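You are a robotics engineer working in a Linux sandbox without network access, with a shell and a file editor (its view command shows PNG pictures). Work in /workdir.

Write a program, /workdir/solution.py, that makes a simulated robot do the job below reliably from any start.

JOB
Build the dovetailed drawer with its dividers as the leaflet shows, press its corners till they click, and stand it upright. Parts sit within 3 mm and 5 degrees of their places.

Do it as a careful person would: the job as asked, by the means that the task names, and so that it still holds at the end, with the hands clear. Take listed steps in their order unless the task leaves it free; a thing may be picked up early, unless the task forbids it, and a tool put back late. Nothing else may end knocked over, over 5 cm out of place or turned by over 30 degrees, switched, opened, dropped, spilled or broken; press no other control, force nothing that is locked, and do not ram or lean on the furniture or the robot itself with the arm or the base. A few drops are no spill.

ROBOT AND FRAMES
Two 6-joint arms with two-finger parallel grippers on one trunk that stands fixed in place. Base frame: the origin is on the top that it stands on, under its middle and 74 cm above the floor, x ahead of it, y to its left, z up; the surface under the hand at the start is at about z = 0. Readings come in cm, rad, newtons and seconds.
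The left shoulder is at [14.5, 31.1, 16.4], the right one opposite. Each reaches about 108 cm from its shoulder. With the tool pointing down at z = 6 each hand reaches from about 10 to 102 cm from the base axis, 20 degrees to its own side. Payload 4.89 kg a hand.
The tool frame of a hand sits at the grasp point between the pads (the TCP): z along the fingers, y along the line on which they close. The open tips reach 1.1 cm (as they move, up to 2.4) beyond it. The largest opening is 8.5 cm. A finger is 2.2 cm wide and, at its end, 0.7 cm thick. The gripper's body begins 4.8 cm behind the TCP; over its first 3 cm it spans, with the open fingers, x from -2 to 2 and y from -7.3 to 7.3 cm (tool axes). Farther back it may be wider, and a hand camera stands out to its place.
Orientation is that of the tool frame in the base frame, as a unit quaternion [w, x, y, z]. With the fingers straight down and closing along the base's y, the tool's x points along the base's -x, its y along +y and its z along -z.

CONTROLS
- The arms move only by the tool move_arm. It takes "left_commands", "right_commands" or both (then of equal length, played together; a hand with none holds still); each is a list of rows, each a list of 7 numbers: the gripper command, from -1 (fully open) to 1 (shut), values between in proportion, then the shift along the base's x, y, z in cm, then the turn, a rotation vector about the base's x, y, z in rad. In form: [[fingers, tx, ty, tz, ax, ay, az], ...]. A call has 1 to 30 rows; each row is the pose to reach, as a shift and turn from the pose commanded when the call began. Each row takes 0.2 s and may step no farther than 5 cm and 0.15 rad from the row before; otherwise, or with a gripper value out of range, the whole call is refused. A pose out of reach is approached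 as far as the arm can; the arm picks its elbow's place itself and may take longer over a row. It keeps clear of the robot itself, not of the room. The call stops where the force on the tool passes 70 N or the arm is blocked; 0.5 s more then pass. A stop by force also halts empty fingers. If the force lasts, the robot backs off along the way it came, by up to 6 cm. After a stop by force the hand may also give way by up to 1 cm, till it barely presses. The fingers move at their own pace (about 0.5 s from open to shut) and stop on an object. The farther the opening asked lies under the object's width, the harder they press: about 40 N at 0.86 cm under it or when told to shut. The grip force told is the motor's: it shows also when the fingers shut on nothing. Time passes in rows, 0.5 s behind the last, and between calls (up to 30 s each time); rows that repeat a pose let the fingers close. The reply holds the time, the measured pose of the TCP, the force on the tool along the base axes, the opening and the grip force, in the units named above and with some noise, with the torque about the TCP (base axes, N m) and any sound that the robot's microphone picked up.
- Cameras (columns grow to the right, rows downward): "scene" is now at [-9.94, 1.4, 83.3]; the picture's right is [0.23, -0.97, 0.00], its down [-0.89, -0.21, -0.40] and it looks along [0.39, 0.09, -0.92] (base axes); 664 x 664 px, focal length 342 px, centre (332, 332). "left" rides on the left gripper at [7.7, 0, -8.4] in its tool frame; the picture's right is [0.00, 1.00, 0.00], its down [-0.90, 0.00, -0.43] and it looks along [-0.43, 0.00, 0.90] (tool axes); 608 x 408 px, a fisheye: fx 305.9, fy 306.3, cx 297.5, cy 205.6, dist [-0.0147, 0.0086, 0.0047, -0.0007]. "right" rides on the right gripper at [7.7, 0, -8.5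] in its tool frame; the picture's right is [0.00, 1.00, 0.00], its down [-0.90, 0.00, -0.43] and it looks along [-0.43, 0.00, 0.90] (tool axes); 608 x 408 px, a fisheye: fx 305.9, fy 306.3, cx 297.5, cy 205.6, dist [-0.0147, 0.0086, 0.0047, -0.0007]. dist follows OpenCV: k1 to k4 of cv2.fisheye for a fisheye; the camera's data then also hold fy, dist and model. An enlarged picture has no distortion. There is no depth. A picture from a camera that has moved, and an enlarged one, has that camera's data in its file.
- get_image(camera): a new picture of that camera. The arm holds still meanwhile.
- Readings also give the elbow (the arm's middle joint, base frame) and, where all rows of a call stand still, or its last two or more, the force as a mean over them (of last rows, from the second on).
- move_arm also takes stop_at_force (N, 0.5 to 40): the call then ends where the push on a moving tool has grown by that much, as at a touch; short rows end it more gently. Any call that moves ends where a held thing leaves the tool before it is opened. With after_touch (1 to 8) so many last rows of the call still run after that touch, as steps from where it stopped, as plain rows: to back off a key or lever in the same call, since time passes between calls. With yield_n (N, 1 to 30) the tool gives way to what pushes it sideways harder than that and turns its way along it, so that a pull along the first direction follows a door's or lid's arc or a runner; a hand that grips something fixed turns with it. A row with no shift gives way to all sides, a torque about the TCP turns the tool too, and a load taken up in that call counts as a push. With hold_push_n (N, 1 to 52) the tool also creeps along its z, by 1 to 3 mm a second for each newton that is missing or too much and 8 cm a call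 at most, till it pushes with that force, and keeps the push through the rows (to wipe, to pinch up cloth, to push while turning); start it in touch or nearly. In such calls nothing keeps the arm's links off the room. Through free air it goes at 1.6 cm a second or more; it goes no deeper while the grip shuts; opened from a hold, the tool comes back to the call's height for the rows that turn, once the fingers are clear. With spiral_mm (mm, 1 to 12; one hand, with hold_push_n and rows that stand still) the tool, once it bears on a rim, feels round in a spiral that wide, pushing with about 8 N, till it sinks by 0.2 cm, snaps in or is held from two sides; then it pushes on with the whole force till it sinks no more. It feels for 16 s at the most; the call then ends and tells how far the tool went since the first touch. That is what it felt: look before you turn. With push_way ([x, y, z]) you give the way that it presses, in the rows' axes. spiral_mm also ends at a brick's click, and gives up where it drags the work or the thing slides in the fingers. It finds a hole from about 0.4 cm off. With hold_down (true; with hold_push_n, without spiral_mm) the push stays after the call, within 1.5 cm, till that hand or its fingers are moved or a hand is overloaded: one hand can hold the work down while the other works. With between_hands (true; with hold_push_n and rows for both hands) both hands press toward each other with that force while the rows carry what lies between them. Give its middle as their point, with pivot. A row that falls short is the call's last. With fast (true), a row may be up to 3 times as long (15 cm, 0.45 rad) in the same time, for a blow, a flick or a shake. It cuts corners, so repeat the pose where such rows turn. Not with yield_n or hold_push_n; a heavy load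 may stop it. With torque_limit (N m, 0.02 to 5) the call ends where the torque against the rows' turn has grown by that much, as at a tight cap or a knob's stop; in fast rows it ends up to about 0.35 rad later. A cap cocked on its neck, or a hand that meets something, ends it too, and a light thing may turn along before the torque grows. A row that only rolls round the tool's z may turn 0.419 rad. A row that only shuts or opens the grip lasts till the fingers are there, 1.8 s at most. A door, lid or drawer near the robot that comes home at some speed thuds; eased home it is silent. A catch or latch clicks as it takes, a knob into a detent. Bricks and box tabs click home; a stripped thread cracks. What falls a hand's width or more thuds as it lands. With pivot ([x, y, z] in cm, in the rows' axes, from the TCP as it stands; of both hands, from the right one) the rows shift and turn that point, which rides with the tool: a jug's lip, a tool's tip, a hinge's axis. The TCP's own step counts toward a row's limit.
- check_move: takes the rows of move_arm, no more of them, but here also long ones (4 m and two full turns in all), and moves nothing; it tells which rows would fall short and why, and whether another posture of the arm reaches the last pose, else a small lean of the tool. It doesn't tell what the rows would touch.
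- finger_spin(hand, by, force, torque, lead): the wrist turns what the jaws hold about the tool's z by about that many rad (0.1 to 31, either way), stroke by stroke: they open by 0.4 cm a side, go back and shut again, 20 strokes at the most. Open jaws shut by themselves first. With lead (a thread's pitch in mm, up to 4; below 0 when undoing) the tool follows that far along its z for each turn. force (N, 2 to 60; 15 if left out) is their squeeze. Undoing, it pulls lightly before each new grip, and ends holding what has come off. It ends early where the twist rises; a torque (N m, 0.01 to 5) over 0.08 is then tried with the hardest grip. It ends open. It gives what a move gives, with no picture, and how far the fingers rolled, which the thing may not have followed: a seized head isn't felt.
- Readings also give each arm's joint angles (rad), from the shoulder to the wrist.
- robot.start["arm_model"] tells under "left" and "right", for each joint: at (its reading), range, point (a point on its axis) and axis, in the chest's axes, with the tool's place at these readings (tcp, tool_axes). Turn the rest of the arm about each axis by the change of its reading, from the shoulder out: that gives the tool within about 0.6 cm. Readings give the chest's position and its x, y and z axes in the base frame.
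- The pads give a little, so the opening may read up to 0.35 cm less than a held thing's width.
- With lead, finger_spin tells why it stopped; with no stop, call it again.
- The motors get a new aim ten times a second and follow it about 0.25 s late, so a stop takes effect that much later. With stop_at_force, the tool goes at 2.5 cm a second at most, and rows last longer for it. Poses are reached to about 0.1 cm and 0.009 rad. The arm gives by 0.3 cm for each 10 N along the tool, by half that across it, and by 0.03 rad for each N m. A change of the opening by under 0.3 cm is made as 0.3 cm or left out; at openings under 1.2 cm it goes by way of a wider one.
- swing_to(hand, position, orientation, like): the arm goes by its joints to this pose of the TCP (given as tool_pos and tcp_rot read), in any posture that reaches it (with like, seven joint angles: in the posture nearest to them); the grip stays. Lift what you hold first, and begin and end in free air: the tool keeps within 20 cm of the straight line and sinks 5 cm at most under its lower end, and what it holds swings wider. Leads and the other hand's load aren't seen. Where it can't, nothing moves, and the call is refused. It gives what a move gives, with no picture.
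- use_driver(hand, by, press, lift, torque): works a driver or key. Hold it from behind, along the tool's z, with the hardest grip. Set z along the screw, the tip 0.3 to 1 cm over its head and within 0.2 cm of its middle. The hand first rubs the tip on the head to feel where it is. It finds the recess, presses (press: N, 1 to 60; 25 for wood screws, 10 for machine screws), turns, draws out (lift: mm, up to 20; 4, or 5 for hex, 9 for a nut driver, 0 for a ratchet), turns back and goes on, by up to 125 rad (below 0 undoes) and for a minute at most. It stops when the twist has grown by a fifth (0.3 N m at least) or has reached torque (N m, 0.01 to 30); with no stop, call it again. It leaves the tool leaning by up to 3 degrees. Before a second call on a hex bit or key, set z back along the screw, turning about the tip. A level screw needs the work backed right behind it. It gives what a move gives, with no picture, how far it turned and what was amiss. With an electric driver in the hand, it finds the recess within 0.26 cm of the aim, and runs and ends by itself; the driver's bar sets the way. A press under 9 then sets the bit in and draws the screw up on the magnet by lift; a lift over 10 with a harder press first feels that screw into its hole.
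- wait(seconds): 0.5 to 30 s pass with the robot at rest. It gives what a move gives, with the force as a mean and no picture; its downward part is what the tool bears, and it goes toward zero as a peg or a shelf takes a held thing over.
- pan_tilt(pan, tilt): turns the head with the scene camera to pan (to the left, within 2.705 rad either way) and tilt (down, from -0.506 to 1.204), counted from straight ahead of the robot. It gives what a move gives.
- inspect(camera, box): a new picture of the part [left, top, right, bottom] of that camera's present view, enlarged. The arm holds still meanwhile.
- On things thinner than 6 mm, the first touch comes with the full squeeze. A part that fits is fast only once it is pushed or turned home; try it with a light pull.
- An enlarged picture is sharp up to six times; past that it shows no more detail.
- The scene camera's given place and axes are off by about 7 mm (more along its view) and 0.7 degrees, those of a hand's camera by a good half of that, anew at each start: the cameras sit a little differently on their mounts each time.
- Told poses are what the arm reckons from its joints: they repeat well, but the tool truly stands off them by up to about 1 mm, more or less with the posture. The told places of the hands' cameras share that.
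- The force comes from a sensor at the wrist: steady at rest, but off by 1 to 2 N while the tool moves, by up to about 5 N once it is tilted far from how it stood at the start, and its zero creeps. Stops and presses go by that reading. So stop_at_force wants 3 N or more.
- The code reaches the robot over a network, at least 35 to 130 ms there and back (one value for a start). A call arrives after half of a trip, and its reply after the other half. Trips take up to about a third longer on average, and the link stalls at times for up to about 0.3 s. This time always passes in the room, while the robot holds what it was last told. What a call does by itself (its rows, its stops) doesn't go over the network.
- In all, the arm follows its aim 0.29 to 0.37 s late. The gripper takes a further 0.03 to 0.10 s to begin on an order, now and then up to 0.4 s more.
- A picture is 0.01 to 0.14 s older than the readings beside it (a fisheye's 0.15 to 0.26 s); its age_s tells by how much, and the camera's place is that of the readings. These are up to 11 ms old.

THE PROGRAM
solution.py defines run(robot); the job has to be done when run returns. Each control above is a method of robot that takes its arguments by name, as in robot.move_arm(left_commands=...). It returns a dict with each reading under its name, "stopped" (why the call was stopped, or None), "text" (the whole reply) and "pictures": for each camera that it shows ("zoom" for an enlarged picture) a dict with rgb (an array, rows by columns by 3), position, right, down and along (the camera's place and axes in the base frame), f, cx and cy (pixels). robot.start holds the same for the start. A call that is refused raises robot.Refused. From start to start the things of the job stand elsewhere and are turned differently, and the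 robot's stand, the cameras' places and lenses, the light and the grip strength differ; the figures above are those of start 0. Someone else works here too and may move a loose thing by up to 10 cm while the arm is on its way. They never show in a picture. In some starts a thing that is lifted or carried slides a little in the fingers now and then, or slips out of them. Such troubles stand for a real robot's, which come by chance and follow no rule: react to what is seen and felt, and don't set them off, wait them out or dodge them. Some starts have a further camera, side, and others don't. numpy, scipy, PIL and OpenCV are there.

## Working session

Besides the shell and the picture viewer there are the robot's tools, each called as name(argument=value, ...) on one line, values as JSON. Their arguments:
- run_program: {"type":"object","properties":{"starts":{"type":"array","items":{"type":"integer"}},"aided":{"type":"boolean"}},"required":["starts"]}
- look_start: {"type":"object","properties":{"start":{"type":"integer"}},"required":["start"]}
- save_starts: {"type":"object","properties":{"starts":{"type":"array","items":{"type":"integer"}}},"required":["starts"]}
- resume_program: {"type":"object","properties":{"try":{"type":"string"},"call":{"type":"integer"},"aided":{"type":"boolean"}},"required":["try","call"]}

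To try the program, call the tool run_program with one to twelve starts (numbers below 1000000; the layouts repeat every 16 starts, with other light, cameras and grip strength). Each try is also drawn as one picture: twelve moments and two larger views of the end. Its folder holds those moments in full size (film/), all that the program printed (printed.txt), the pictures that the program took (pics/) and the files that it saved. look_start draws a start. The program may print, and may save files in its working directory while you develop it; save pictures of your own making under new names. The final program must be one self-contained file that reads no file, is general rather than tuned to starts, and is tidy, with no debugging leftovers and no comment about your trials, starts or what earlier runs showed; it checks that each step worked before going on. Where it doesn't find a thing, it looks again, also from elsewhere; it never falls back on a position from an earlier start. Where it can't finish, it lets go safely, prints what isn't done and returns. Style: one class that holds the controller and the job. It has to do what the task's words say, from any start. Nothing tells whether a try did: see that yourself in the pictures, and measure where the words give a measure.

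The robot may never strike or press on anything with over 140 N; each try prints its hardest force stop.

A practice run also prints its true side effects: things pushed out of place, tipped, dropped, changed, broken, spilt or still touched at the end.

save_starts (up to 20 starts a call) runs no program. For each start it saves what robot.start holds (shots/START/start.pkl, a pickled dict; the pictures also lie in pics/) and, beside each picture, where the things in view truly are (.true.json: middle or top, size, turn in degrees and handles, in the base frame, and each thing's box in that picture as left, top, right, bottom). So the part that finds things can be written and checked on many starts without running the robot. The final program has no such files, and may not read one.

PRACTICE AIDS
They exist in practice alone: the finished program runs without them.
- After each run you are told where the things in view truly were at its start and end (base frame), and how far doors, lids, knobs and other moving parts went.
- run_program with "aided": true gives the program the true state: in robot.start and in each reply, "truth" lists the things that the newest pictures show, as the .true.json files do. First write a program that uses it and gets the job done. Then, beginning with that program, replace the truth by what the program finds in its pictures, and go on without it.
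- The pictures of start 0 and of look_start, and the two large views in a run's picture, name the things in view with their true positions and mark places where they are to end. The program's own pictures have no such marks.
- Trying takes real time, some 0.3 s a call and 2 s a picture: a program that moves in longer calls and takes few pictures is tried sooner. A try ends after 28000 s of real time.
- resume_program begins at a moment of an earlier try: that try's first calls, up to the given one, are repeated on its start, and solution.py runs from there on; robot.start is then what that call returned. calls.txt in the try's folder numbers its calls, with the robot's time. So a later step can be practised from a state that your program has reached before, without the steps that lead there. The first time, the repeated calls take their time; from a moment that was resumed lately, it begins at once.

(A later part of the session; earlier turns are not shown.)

```bash
cd /workdir; cat src/a_geo.py
```

```text
import functools
import itertools
from types import SimpleNamespace as Record

import cv2
import numpy as np
from scipy import fft
from scipy.spatial import ConvexHull, KDTree
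from scipy.spatial.transform import Rotation

# ---------------------------------------------------------------- rigid motions (cm, rad)

X, Y, Z = np.eye(3)
E, SAME = np.eye(6), np.eye(4)


def pose(place=(0, 0, 0), axes=None):
    matrix = np.eye(4)
    matrix[:3, 3] = place
    if axes is not None:
        matrix[:3, :3] = axes
    return matrix


def shift(x=0.0, y=0.0, z=0.0):
    return pose((x, y, z))


def turn(vector, about=(0, 0, 0)):
    """Rotation by a rotation vector about a point."""
    axes = Rotation.from_rotvec(vector).as_matrix()
    return pose(np.asarray(about) - axes @ about, axes)


def spin(axis, degrees, about=(0, 0, 0)):
    return turn(np.asarray(axis) * np.radians(degrees), about)


def inverse(matrix):
    return pose(-matrix[:3, :3].T @ matrix[:3, 3], matrix[:3, :3].T)


def apply(matrix, points):
    return np.asarray(points, float) @ matrix[:3, :3].T + matrix[:3, 3]


def difference(start, end, point=(0, 0, 0)):
    """Shift of a body's point and turn of the body (base axes) from one pose to another."""
    angle = Rotation.from_matrix(end[:3, :3] @ start[:3, :3].T).as_rotvec()
    return np.r_[apply(end, point) - apply(start, point), angle]


def moved(matrix, step, point=(0, 0, 0)):
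    """The pose after such a shift and turn."""
    return pose(step[:3]) @ turn(step[3:], apply(matrix, point)) @ matrix


def unit(vectors):
    return vectors / np.linalg.norm(vectors, axis=-1, keepdims=True)


def heading(vector):
    return np.degrees(np.arctan2(vector[1], vector[0]))


# ---------------------------------------------------------------- solids


def block(xs, ys, zs):
    return np.array(list(itertools.product(xs, ys, zs)), float)


def bulk(pieces):
    """A union of convex pieces, each given by its corners."""
    faces = [np.unique(ConvexHull(corners).equations.round(6), axis=0) for corners in pieces]
    most = max(map(len, faces))
    corners = np.vstack(pieces)
    low, high = corners.min(0), corners.max(0)
    return Record(planes=np.array([np.vstack([f, np.repeat(f[:1], most - len(f), 0)]) for f in faces]),
                  middle=(low + high) / 2, box=block(*zip(low, high)))


def centre(body):
    return apply(body.pose, body.shape.middle)


def corners(body):
    return apply(body.pose, body.shape.box)


def distance(shape, points):
    """How far points (in the shape's frame) are outside it; an underestimate off its corners."""
    return (shape.planes[..., :3] @ points.T + shape.planes[..., 3:]).max(1).min(0)


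def as_balls(points):
    return np.c_[points, np.zeros(len(points))]


def gap(balls, others):
    """For each ball (centre and radius), its gap to the nearest of the others."""
    return (np.linalg.norm(balls[:, None, :3] - others[:, :3], axis=2) - others[:, 3]).min(1) - balls[:, 3]


def clearance(balls, body):
    if hasattr(body, "balls"):
        return gap(balls, body.balls)
    return distance(body.shape, apply(inverse(body.pose), balls[:, :3])) - balls[:, 3]


def plank(shape):
    """The frame and half size of the box round a board: x along its length, y across its width."""
    low, high = shape.points.min(0), shape.points.max(0)
    order = np.argsort(low - high)
    x, y, _ = np.eye(3)[order]
    return pose((low + high) / 2, np.c_[x, y, np.cross(x, y)]), (high - low)[order] / 2


def twins(shape):
    """The turns of a board, in its own frame, that leave its outline about as it is."""
    frame = plank(shape)[0]
    return [SAME] + [frame @ spin(axis, 180) @ inverse(frame) for axis in (X, Y, Z)]


def solid(pieces, rounded=(), outline=False, spacing=0.5):
    """A bulk with samples along its true edges, to be found in pictures; its rounded pieces have no edges."""
    shape, segments = bulk(pieces), []
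    shape.planes = bulk(pieces + list(rounded)).planes
    for corners in pieces:
        hull = ConvexHull(corners)
        for i, (triangle, others) in enumerate(zip(hull.simplices, hull.neighbors)):
            for k, j in enumerate(others):
                if j > i and hull.equations[i, :3] @ hull.equations[j, :3] < 0.999:
                    segments.append(corners[np.delete(triangle, k)])
    samples = []
    for a, b in segments:
        length = np.linalg.norm(b - a)
        count = max(2, int(round(length / spacing))) if length > 0.3 else 0
        samples += [np.r_[a + (b - a) * (i + 0.5) / count, (b - a) / length, length / count / 2]
                    for i in range(count)]
    samples = np.array(samples)
    across = unit(np.cross(samples[:, 3:6], [0.53, 0.61, 0.59]))
    filled = np.zeros(len(samples))
    for angle in (np.arange(72) + 0.3) * np.pi / 36:
        probe = samples[:, :3] + 0.01 * (np.cos(angle) * across + np.sin(angle) * np.cross(samples[:, 3:6], across))
        filled += distance(shape, probe) < 1e-5
    samples = samples[(abs(filled - 36) > 1) & (filled < 68)]
    samples = samples[np.unique(samples[:, :3].round(2), axis=0, return_index=True)[1]]
    shape.points, shape.tangents, shape.reach = samples[:, :3], samples[:, 3:6], samples[:, 6]
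    shape.outline = np.full(len(samples), outline)
    return shape


def hidden(body, points, eye):
    """Which points a body, be it a solid or a set of balls, hides from the eye."""
    if len(points) > 600:
        return np.concatenate([hidden(body, half, eye) for half in np.array_split(points, 2)])
    if hasattr(body, "balls"):
        rays, centres = points - eye, body.balls[:, :3] - eye
        along = np.clip(centres @ rays.T / (rays ** 2).sum(1), 0, 1)
        return (np.linalg.norm(along[..., None] * rays - centres[:, None], axis=2) < body.balls[:, 3:]).any(0)
    back = inverse(body.pose)
    points, eye = apply(back, points), apply(back, eye)
    normals, offsets = body.shape.planes[..., :3], body.shape.planes[..., 3:] + 0.004
    start, slope = normals @ points.T + offsets, normals @ (eye - points).T
    with np.errstate(divide="ignore", invalid="ignore"):
        crossing = -start / slope
    enter = np.where(slope < 0, crossing, 0).max(1)
    leave = np.where(slope >= 0, crossing, 1).min(1)
    return (np.maximum(enter, 0) < np.minimum(leave, 1)).any(0)


# ---------------------------------------------------------------- pictures


def project(view, points):
    local = apply(inverse(view.pose), points)
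    return local[..., :2] / np.maximum(local[..., 2:], 1e-3) * view.f + view.centre


def sample(image, pixels):
    flat = pixels.reshape(len(pixels), -1, 2).astype(np.float32)
    values = cv2.remap(image, flat[..., 0], flat[..., 1], cv2.INTER_LINEAR, borderMode=cv2.BORDER_REPLICATE)
    return values.reshape(pixels.shape[:-1] + image.shape[2:])


def visible_edges(view, body, scenery):
    """The edge samples of a body that the view shows: place, pixel, pixel normal, pixel half length."""
    shape = body.shape
    points = apply(body.pose, shape.points)
    pixels = project(view, points)
    ends = project(view, points + shape.tangents @ body.pose[:3, :3].T * shape.reach[:, None]) - pixels
    reach = np.linalg.norm(ends, axis=1)
    depth = apply(inverse(view.pose), points)[:, 2]
    keep = (depth > 3) & (reach > 1) & (pixels > 6).all(1) & (pixels < np.array(view.image.shape[1::-1]) - 7).all(1)
    if shape.outline.any():
        sight = shape.points - apply(inverse(body.pose), view.pose[:3, 3])
        keep &= ~shape.outline | (distance(shape, shape.points + 0.05 * unit(sight)) > 0)
    for other in [body] + [b for b in scenery if b is not body] + view.screens:
        index = np.flatnonzero(keep)
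        keep[index] = ~hidden(other, points[index], view.pose[:3, 3])
    normals = ends[keep][:, ::-1] * [1, -1] / reach[keep, None]
    return Record(points=points[keep], pixels=pixels[keep], normals=normals, reach=reach[keep],
                  scale=view.f / depth[keep], index=np.flatnonzero(keep), kind=abs(shape.tangents[keep]).argmax(1))


def balance(kinds):
    """Weights that keep a part's many long edges from drowning its few cross edges."""
    return 1 / np.sqrt(np.bincount(kinds)[kinds] + 10)


def edge_profiles(view, edges, span):
    """Colour contrast across each edge sample, for pixel offsets from -span to span."""
    offsets = np.arange(-span - 1, span + 2)
    along = edges.normals[:, ::-1] * [-1, 1] * np.minimum(edges.reach, 14)[:, None] * 0.85
    grid = (edges.pixels[:, None, None] + offsets[:, None, None] * edges.normals[:, None, None]
            + np.linspace(-1, 1, 11)[:, None] * along[:, None, None])
    colours = sample(view.image, grid).mean(2)
    return np.linalg.norm(colours[:, 2:] - colours[:, :-2], axis=2)


def match_edges(view, edges, radius):
    """Offset (px) and trust of the picture edge that best answers each sample within the radius (cm)."""
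    window = np.maximum(radius * edges.scale, 2.0)[:, None]
    span = int(min(window.max(), 40)) + 4
    contrast = edge_profiles(view, edges, span)
    offsets = np.arange(-span + 1, span)
    left, middle, right = contrast[:, :-2], contrast[:, 1:-1], contrast[:, 2:]
    peaks = (middle >= left) & (middle > right) & (abs(offsets) <= window + 0.5)
    merit = peaks * np.sqrt(middle) * np.exp(-(offsets / window) ** 2)
    rows, best = np.arange(len(merit)), merit.argmax(1)
    left, middle, right = left[rows, best], middle[rows, best], right[rows, best]
    found = offsets[best] + 0.5 * (left - right) / np.minimum(left - 2 * middle + right, -1e-6)
    floor = np.percentile(contrast, 25, axis=1)
    strength = np.maximum(middle - floor - view.grain, 0) * (merit[rows, best] > 0)
    return np.clip(found, -span, span), strength ** 2 / (strength ** 2 + (3 * view.grain) ** 2)


def lonely(edge_sets):
    """Trust in each sample: low where another edge runs close beside it and blurs into it."""
    pixels, normals, reach = (np.concatenate([getattr(e, k) for e in edge_sets]) for k in ("pixels", "normals", "reach"))
    near = KDTree(pixels).query(pixels, list(range(1, 13)))[1].clip(0, len(pixels) - 1)
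    across = abs(np.einsum("ijk,ik->ij", pixels[near] - pixels[:, None], normals))
    along = abs(np.einsum("ijk,ik->ij", pixels[near] - pixels[:, None], normals[:, ::-1] * [-1, 1]))
    parallel = abs(np.einsum("ijk,ik->ij", normals[near], normals)) > 0.9
    close = ((across > 0.7) & (across < 4.5) & (along < reach[near] + 1) & parallel).any(1)
    return np.split(np.where(close, 0.08, 1.0), np.cumsum([len(edges.reach) for edges in edge_sets])[:-1])


def fit(views, bodies, scenery=(), radii=(0.2, 0.12, 0.07, 0.05), mounts=()):
    """Moves the bodies (and the cameras, within their own doubt) till their edges lie on the pictures' edges.

    Bodies, stances and mounts each have a pose and a doubt: the spread of shift and turn, in their own axes,
    about where they are on entry.  Each body is left with the share of its edges that were found."""
    stances = list({id(v.stance): v.stance for v in views}.values())
    unknowns = list(bodies) + stances + list(mounts)
    slot = {id(u): slice(6 * i, 6 * i + 6) for i, u in enumerate(unknowns)}
    pivots = [b.shape.middle for b in bodies] + [np.zeros(3)] * (len(unknowns) - len(bodies))
    priors = [getattr(u, "told", u.pose) for u in unknowns]
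    everything = list(bodies) + list(scenery)

    def levers(points, gradient, pivot):
        return np.hstack([gradient, np.cross(points - pivot, gradient)])

    for radius in radii:
        rows, errors, trusts, spreads, owners = [], [], [], [], []
        for view in views:
            view.pose = view.stance.pose @ view.mount.pose
            sets = [visible_edges(view, body, everything) for body in bodies]
            for number, (body, edges, clear) in enumerate(zip(bodies, sets, lonely(sets))):
                if len(edges.points) == 0:
                    continue
                found, trust = match_edges(view, edges, radius)
                slant = np.einsum("ij,ij->i", edges.normals, edges.pixels - view.centre) / view.f
                gradient = np.c_[edges.normals, -slant] @ view.pose[:3, :3].T * edges.scale[:, None]
                row = np.zeros((len(found), 6 * len(unknowns)))
                row[:, slot[id(body)]] = levers(edges.points, gradient, centre(body))
                row[:, slot[id(view.stance)]] = -levers(edges.points, gradient, view.stance.pose[:3, 3])
                if id(view.mount) in slot:
                    local = levers(edges.points, gradient, view.pose[:3, 3]).reshape(-1, 2, 3)
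                    row[:, slot[id(view.mount)]] = -(local @ view.stance.pose[:3, :3]).reshape(-1, 6)
                rows.append(row)
                errors.append(found)
                trusts.append(np.c_[trust, clear])
                spreads.append(np.c_[np.hypot(0.6, 0.012 * edges.scale), np.hypot(0.5, 0.3 * radius * edges.scale)])
                owners.append(np.c_[np.full(len(found), number), edges.kind])
        if not rows:
            for body in bodies:
                body.share, body.seen = 0.0, 0
            return
        rows, errors, trusts, spreads, owners = map(np.concatenate, (rows, errors, trusts, spreads, owners))
        belief, pull = np.zeros((rows.shape[1],) * 2), np.zeros(rows.shape[1])
        for unknown, pivot, prior in zip(unknowns, pivots, priors):
            axes = np.kron(np.eye(2), prior[:3, :3])
            k = slot[id(unknown)]
            belief[k, k] = axes @ np.diag(np.asarray(unknown.doubt, float) ** -2) @ axes.T
            pull[k] = belief[k, k] @ difference(unknown.pose, prior, pivot)
        step = np.zeros(rows.shape[1])
        for loose in (3, 2, 1, 1, 1):
            inlier = 1 / (1 + ((errors - rows @ step) / (loose * spreads[:, 1])) ** 2) ** 2
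            weighted = rows.T * (trusts.prod(1) * inlier / spreads[:, 0] ** 2)
            information = weighted @ rows + belief
            step = np.linalg.solve(information, weighted @ errors + pull)
        for unknown, pivot in zip(unknowns, pivots):
            unknown.pose = moved(unknown.pose, step[slot[id(unknown)]], pivot)
    for view in views:
        view.pose = view.stance.pose @ view.mount.pose
    good = (abs(errors - rows @ step) < 2 * spreads[:, 1]) * trusts[:, 0]
    spread = np.sqrt(np.diag(np.linalg.inv(information)))
    for number, body in enumerate(bodies):
        mine = owners[:, 0] == number
        body.seen = int(mine.sum())
        body.share = float(np.average(good[mine], weights=balance(owners[mine, 1]))) if body.seen else 0.0
        body.spread = spread[slot[id(body)]]


def refit(views, body, scenery, radii, slide=0.5, mounts=()):
    """Fits a body that rests on the table: it may slide and turn there, but hardly rise or tilt."""
    upright = abs(body.pose[2, :3]) > 0.7
    body.told = body.pose
    body.doubt = np.r_[np.where(upright, 0.02, slide), np.where(upright, slide / 10, 0.015 if body.stand else 0.004)]
    fit(views, [body], scenery, radii, mounts)


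def edge_maps(view, sigma):
    """How clearly each pixel shows an edge, at this blur; a map for each of twelve directions, one below the other."""
< truncated lines 327-331 >
...k,ijk->ij", a, b) * view.mask for a, b in ((dx, dx), (dx, dy), (dy, dy)))
        angles = np.arange(12, dtype=np.float32)[:, None, None] * np.pi / 6
        aligned = np.sqrt(np.maximum(1.5 * (xx - yy) * np.cos(angles) + 3 * xy * np.sin(angles) - (xx + yy) / 2, 0))
        aligned /= aligned + 12
        view.maps[octave] = np.vstack(np.uint8(128.5 + 127 * (aligned - aligned.mean(0))))
    return view.maps[octave]


def search(views, body, steps, scenery=(), blur=0.1, samples=250):
    """Moves a body by the one of the steps (shift and turn, base axes) that lays its edges on the most contrast."""
    score, middle = np.zeros(len(steps)), centre(body)
    turns = Rotation.from_rotvec(steps[:, 3:]).as_matrix()
    for view in views:
        edges = visible_edges(view, body, scenery)
        if len(edges.points) == 0:
            continue
        pick = slice(None, None, len(edges.points) // samples + 1)
        maps, size = edge_maps(view, 0.5 * blur * np.median(edges.scale)), np.array(view.mask.shape[::-1])
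        rows = np.round(np.angle(edges.normals[pick] @ [1, 1j]) * 12 / np.pi) % 12 * size[1]
        weights = balance(edges.kind)[pick] * pick.step
        lens = np.c_[np.eye(3, 2) * view.f, np.r_[view.centre, 1]] @ view.pose[:3, :3].T
        motions = lens @ np.dstack([turns, middle + steps[:, :3] - view.pose[:3, 3]])
        points = np.c_[edges.points[pick] - middle, np.ones(len(rows))].T.astype(np.float32)
        for k in range(0, len(steps), 2000):
            x, y, depth = (motions[k:k + 2000].astype(np.float32) @ points).transpose(1, 0, 2)
            x, y = (x / depth.clip(1)).clip(0, size[0] - 1), (y / depth.clip(1)).clip(0, size[1] - 1) + rows
            score[k:k + 2000] += (cv2.remap(maps, np.float32(x), np.float32(y), cv2.INTER_LINEAR) - 128.0) @ weights
    body.pose = moved(body.pose, steps[score.argmax()], body.shape.middle)
    return score.max()


def framed(view, points):
    """Which points lie in the picture with no arm before them."""
    pixels = project(view, points)
    inside = (pixels > 6).all(1) & (pixels < np.array(view.image.shape[1::-1]) - 7).all(1)
    for screen in view.screens:
        inside[inside] = ~hidden(screen, points[inside], view.pose[:3, 3])
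    return inside


def masked(view, known):
    """The view without what it shows of the known bodies."""
    mask = view.mask.copy()
    for body in known:
        outline = project(view, apply(body.pose, body.shape.points))
        cv2.fillConvexPoly(mask, cv2.convexHull(outline.clip(-3000, 3000).astype(np.int32)), 0)
    return Record(**{**vars(view), "mask": cv2.erode(mask, np.ones((9, 9))), "maps": {}})


def unexplained(view, known, ruddy):
    """The view without the edges of the known bodies, and only where it is so much redder than on the whole."""
    red = cv2.medianBlur(np.log((view.image[..., 0] + 4) / (view.image[..., 1] + 4)), 5)
    mask = view.mask * cv2.dilate(np.uint8(red > np.median(red) + ruddy), np.ones((9, 9)))
    for body in known:
        edges = visible_edges(view, body, known)
        half = edges.normals[:, ::-1] * [-1, 1] * edges.reach[:, None]
        cv2.polylines(mask, np.stack([edges.pixels - half, edges.pixels + half], 1).round().astype(np.int32), False, 0, 7)
    return Record(**{**vars(view), "mask": mask, "maps": {}})


def sighted(view, height):
    """The point at this height in the middle of the picture."""
    eye = view.pose[:3, 3]
    sight = view.pose[:3, :3] @ np.r_[np.divide(view.mask.shape[::-1], 2) - view.centre, view.f]
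    return eye + sight * (height - eye[2]) / sight[2]


def table_grid(view, height, size, pitch):
    xs, ys = sighted(view, 0)[:2, None] + (np.arange(size) - size // 2) * pitch
    return np.stack(np.meshgrid(xs, ys, height, indexing="ij"), -1)[:, :, 0]


def scan(view, body):
    """Likely places and turns (score, middle, yaw) of a low body: its level edges are correlated with those of
    the picture as laid out flat at their height."""
    size, pitch = 256, 0.28
    shape, middle = body.shape, centre(body)
    points, tangents = apply(body.pose, shape.points), shape.tangents @ body.pose[:3, :3].T
    level = (abs(tangents[:, 2]) < 0.1) & ~hidden(body, points, middle + 45 * Z)
    places = (points - middle) @ [1, 1j, 0]
    weights = (tangents @ [1, 1j, 0]) ** 2 * shape.reach * balance(abs(shape.tangents).argmax(1))
    layers, guesses, grid = [], [], table_grid(view, middle[2], size, pitch)
    for height in np.unique(points[level, 2].round()):
        layer = level & (points[:, 2].round() == height)
        pixels = project(view, table_grid(view, points[layer, 2].mean(), size, pitch))
        plan = cv2.GaussianBlur(sample(view.image, pixels), (0, 0), 0.8)
        field = -((cv2.Sobel(plan, cv2.CV_32F, 0, 1) + 1j * cv2.Sobel(plan, cv2.CV_32F, 1, 0)) ** 2).sum(2)
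        field *= sample(view.mask, pixels) / (abs(field) + 30 * np.sqrt(abs(field)) + 1)
        layers.append((layer, fft.fft2(field.astype(np.complex64))))
    for yaw in range(0, 360, 3):
        twist, product = np.exp(1j * np.radians(yaw)), 0
        for layer, spectrum in layers:
            cells, template = places[layer] * twist / pitch, np.zeros((size, size), np.complex64)
            np.add.at(template, (cells.real.round().astype(int), cells.imag.round().astype(int)),
                      weights[layer] * twist ** 2)
            product = product + spectrum * fft.fft2(template).conj()
        score = fft.ifft2(product).real.copy()
        for _ in range(2):
            i, j = np.unravel_index(score.argmax(), score.shape)
            guesses.append((score[i, j], grid[i, j], yaw))
            cv2.circle(score, (int(j), int(i)), 9, 0, -1)
    return guesses


def sweep(view, body):
    """Likely places and turns (score, middle, yaw) of a tall body, whose looks change from place to place."""
    middle, steps, guesses = centre(body), lattice((E[0], 7.8, 0.6), (E[1], 7.8, 0.6)), []
    for dx, dy, yaw in itertools.product((-15, 0, 15), (-15, 0, 15), range(0, 360, 6)):
        probe = Record(shape=body.shape, pose=slid(body, sighted(view, middle[2]) + (dx, dy, 0), yaw))
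        guesses.append((search([view], probe, steps, blur=0.6, samples=120), centre(probe), yaw))
    return guesses


def slid(body, middle, yaw):
    """The body's pose with its middle moved there and turned by so many degrees about the upright."""
    return pose(middle - centre(body)) @ spin(Z, yaw, centre(body)) @ body.pose


def candidates(views, body, known, count=12):
    """The likeliest distinct poses of a body in any of the views, each with its view."""
    finder = sweep if corners(body)[:, 2].max() > 8 else scan
    guesses = [(*guess, view) for view in views for guess in finder(masked(view, known), body)]
    chosen = []
    for _, middle, yaw, view in sorted(guesses, key=lambda guess: -guess[0]):
        if len(chosen) < count and all(view is not seen or np.linalg.norm(middle - other) > 2.5
                                       or np.cos(np.radians(yaw - angle)) < 0.9 for other, angle, seen in chosen):
            chosen.append((middle, yaw, view))
    return [(slid(body, middle, yaw), view) for middle, yaw, view in chosen]


def line_support(view, ends):
    """How clearly the view shows an edge between each pair of pixels."""
    size = np.array(view.mask.shape[::-1])
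    rows = np.round(np.angle((ends[:, 1] - ends[:, 0]) @ [1j, -1]) * 12 / np.pi) % 12 * size[1]
    pixels = np.linspace(ends[:, 0], ends[:, 1], 24, axis=1).clip(0, size - 1)
    return sample(edge_maps(view, 1.4), pixels + rows[:, None, None] * [0, 1]).mean(1) - 128


def strokes(view):
    """The boldest straight edges in a view, each as the rays to its two ends."""
    red, green, _ = np.moveaxis(view.image * (110 / view.image.mean()), 2, 0)
    detector = cv2.createLineSegmentDetector(scale=0.6)
    found = [detector.detect(np.uint8(layer.clip(0, 255)))[0] for layer in (1.2 * green, 3 * (red - green) + 40)]
    ends = np.vstack([lines for lines in found if lines is not None] + [np.eye(1, 4)[None]]).reshape(-1, 2, 2)
    ends = ends[np.argsort(-line_support(view, ends) * np.linalg.norm(ends[:, 1] - ends[:, 0], axis=1))[:50]]
    return np.dstack([ends - view.centre, np.full(ends.shape[:2], view.f)]) @ view.pose[:3, :3].T


def rods(views, length, known):
    """Distinct lines in space of this length, each by its two ends, that show as an edge in all the views."""
    rays, pieces = [strokes(view) for view in views], []
    for i, j in itertools.permutations(range(len(views)), 2):
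        eye, normals = views[i].pose[:3, 3], unit(np.cross(rays[j][:, 0], rays[j][:, 1]))
        depths = normals @ (views[j].pose[:3, 3] - eye) / (rays[i] @ normals.T + 1e-9)
        pieces += list((eye + depths[..., None] * rays[i][:, :, None]).swapaxes(1, 2).reshape(-1, 2, 3))
    pieces = np.reshape([(a, b) for a, b in pieces if np.linalg.norm(b - a) < length + 3
                         and -0.4 < min(a[2], b[2]) and max(a[2], b[2]) < 23], (-1, 2, 3))
    if len(pieces) == 0:
        return []
    reach = length * unit(pieces[:, 1:] - pieces[:, :1])
    lines = np.array([pieces.mean(1, keepdims=True) + reach * [[k / 10 - 0.5], [k / 10 + 0.5]] for k in range(-4, 5)])
    support = np.sqrt(np.clip([[line_support(view, project(view, ends)) for ends in lines] for view in views], 0, None))
    support, chosen = support.sum(0) * (lines[..., 2] > -0.6).all(2), []
    for rod in lines[support.argmax(0), np.arange(len(pieces))][np.argsort(-support.max(0))[:500]]:
        if (all(np.linalg.norm(np.cross(rod - a, unit(b - a)), axis=1).max() > 0.8 for a, b in chosen)
                and all(clearance(as_balls(rod), body).max() > 0.4 for body in known)):
            chosen.append(rod)
    return chosen[:24]


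def planks(views, half, known):
    """The likeliest poses of a box of this half size, longest along its x, however it lies among the known bodies."""
    shape, dice, guesses = solid([block(*zip(-half, half))]), np.random.default_rng(0), []
    for rod in rods(views, 2 * half[0], known):
        way, middle, trials = unit(rod[1] - rod[0]), rod.mean(0), []
        across = unit(np.cross(way, [0.01, 0.02, 1]))
        for roll, side in itertools.product(range(0, 360, 30), (-1, 1)):
            box = Record(shape=shape, pose=pose(middle, np.c_[way, across, np.cross(way, across)])
                         @ spin(X, roll) @ shift(0, half[1], side * half[2]))
            steps = lattice((np.r_[way, 0, 0, 0], 4, 0.4), (np.r_[np.cross(way, centre(box) - middle), way], 0.24, 0.08))
            box.support = search(views, box, steps, blur=0.25) if corners(box)[:, 2].min() > -2 else -np.inf
            trials.append(box)
        guesses += boldest(trials, 1)
    guesses = boldest(guesses, 10)
    for box, scale in itertools.product(guesses, (1, 0.5)):
        steps = dice.normal(0, [[0.4, 0.2, 0.2], [0.1, 0.02, 0.02]], (1500, 2, 3)) @ box.pose[:3, :3].T
        box.support = search(views, box, scale * steps.reshape(-1, 6), known, 0.25 * scale)
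    return [box.pose for box in boldest(guesses, 5)]


def boldest(guesses, count):
    return sorted(guesses, key=lambda guess: -guess.support)[:count]


def green_sheet(view):
    """The outline on the table around the large green patches in the view; None if there are none."""
    grid = table_grid(view, 0.2, 200, 0.4)
    pixels = project(view, grid)
    red, green, blue = np.moveaxis(sample(view.image, pixels), 2, 0)
    patches = np.uint8((green > 1.2 * red) & (green > 1.03 * blue) & (sample(view.mask, pixels) > 0.5))
    count, labels, stats, _ = cv2.connectedComponentsWithStats(cv2.morphologyEx(patches, cv2.MORPH_OPEN, np.ones((5, 5))))
    large = [label for label in range(1, count) if stats[label, cv2.CC_STAT_AREA] > 300]
    return cv2.convexHull(np.float32(grid[np.isin(labels, large), :2]))[:, 0] if large else None


def unslide(views, body, tool, scenery, far):
    """Moves a held body within the plane of the pads to where the views show it."""
    x, y, z = tool[:3, :3].T
    for halves, pitches, blur in (((far, far, far / 5), (0.25, 0.25, 0.025), 0.3), ((0.5, 0.5, 0.05), (0.06, 0.06, 0.006), 0.08)):
        slides = np.r_[x, 0, 0, 0], np.r_[z, 0, 0, 0], np.r_[np.cross(y, centre(body) - tool[:3, 3]), y]
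        search(views, body, lattice(*zip(slides, halves, pitches)), scenery, blur)


def lattice(*axes):
    """All sums of steps along the given (direction of six numbers, half range, pitch)."""
    steps = np.zeros((1, 6))
    for direction, half, pitch in axes:
        count = int(round(half / pitch))
        steps = (steps[:, None] + np.outer(np.arange(-count, count + 1) * pitch, direction)).reshape(-1, 6)
    return steps


def stance_doubt(spread):
    return [spread] * 3 + [spread / 35] * 3


def make_view(picture, mount, spread):
    """A picture with its camera, whose told place may be off by `spread` cm on top of the mount's error."""
    smooth = cv2.GaussianBlur(picture["rgb"].astype(np.float32), (0, 0), 0.8)
    band = cv2.blur(smooth, (9, 1))
    grain = np.percentile(np.linalg.norm(band[2:] - band[:-2], axis=2), 50)
    told, mask = camera_pose(picture), np.pad(np.ones(np.subtract(smooth.shape[:2], 6), np.float32), 3)
    return Record(image=smooth, stance=Record(pose=told, told=told, doubt=stance_doubt(spread)), mount=mount,
                  pose=told @ mount.pose, f=picture["f"], centre=np.array([picture["cx"], picture["cy"]]) - 0.5,
                  grain=max(1.5 * grain, 1.2), screens=[], mask=mask, maps={})


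def camera_pose(picture):
    axes = Rotation.from_matrix(np.c_[picture["right"], picture["down"], picture["along"]]).as_matrix()
    return pose(picture["position"], axes)


def union(members):
    """One solid out of several, each given with its pose."""
    most = max(shape.planes.shape[1] for shape, _ in members)
    planes = [np.pad(shape.planes @ inverse(place), ((0, 0), (0, most - shape.planes.shape[1]), (0, 0)), "edge")
              for shape, place in members]
    box = np.vstack([apply(place, shape.box) for shape, place in members])
    return Record(planes=np.vstack(planes), box=block(*zip(box.min(0), box.max(0))), middle=(box.min(0) + box.max(0)) / 2,
                  points=np.vstack([apply(place, shape.points) for shape, place in members]),
                  tangents=np.vstack([shape.tangents @ place[:3, :3].T for shape, place in members]),
                  reach=np.concatenate([shape.reach for shape, _ in members]),
                  outline=np.concatenate([shape.outline for shape, _ in members]))


def together(bodies):
    """One body out of several."""
    return Record(shape=union([(body.shape, body.pose) for body in bodies]), pose=SAME)


def lengthwise(body):
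    """The level direction in which a resting body is longest."""
    axis = body.pose[:3, (np.ptp(body.shape.box, axis=0) * (abs(body.pose[2, :3]) < 0.5)).argmax()]
    return unit(axis * [1, 1, 0])
```

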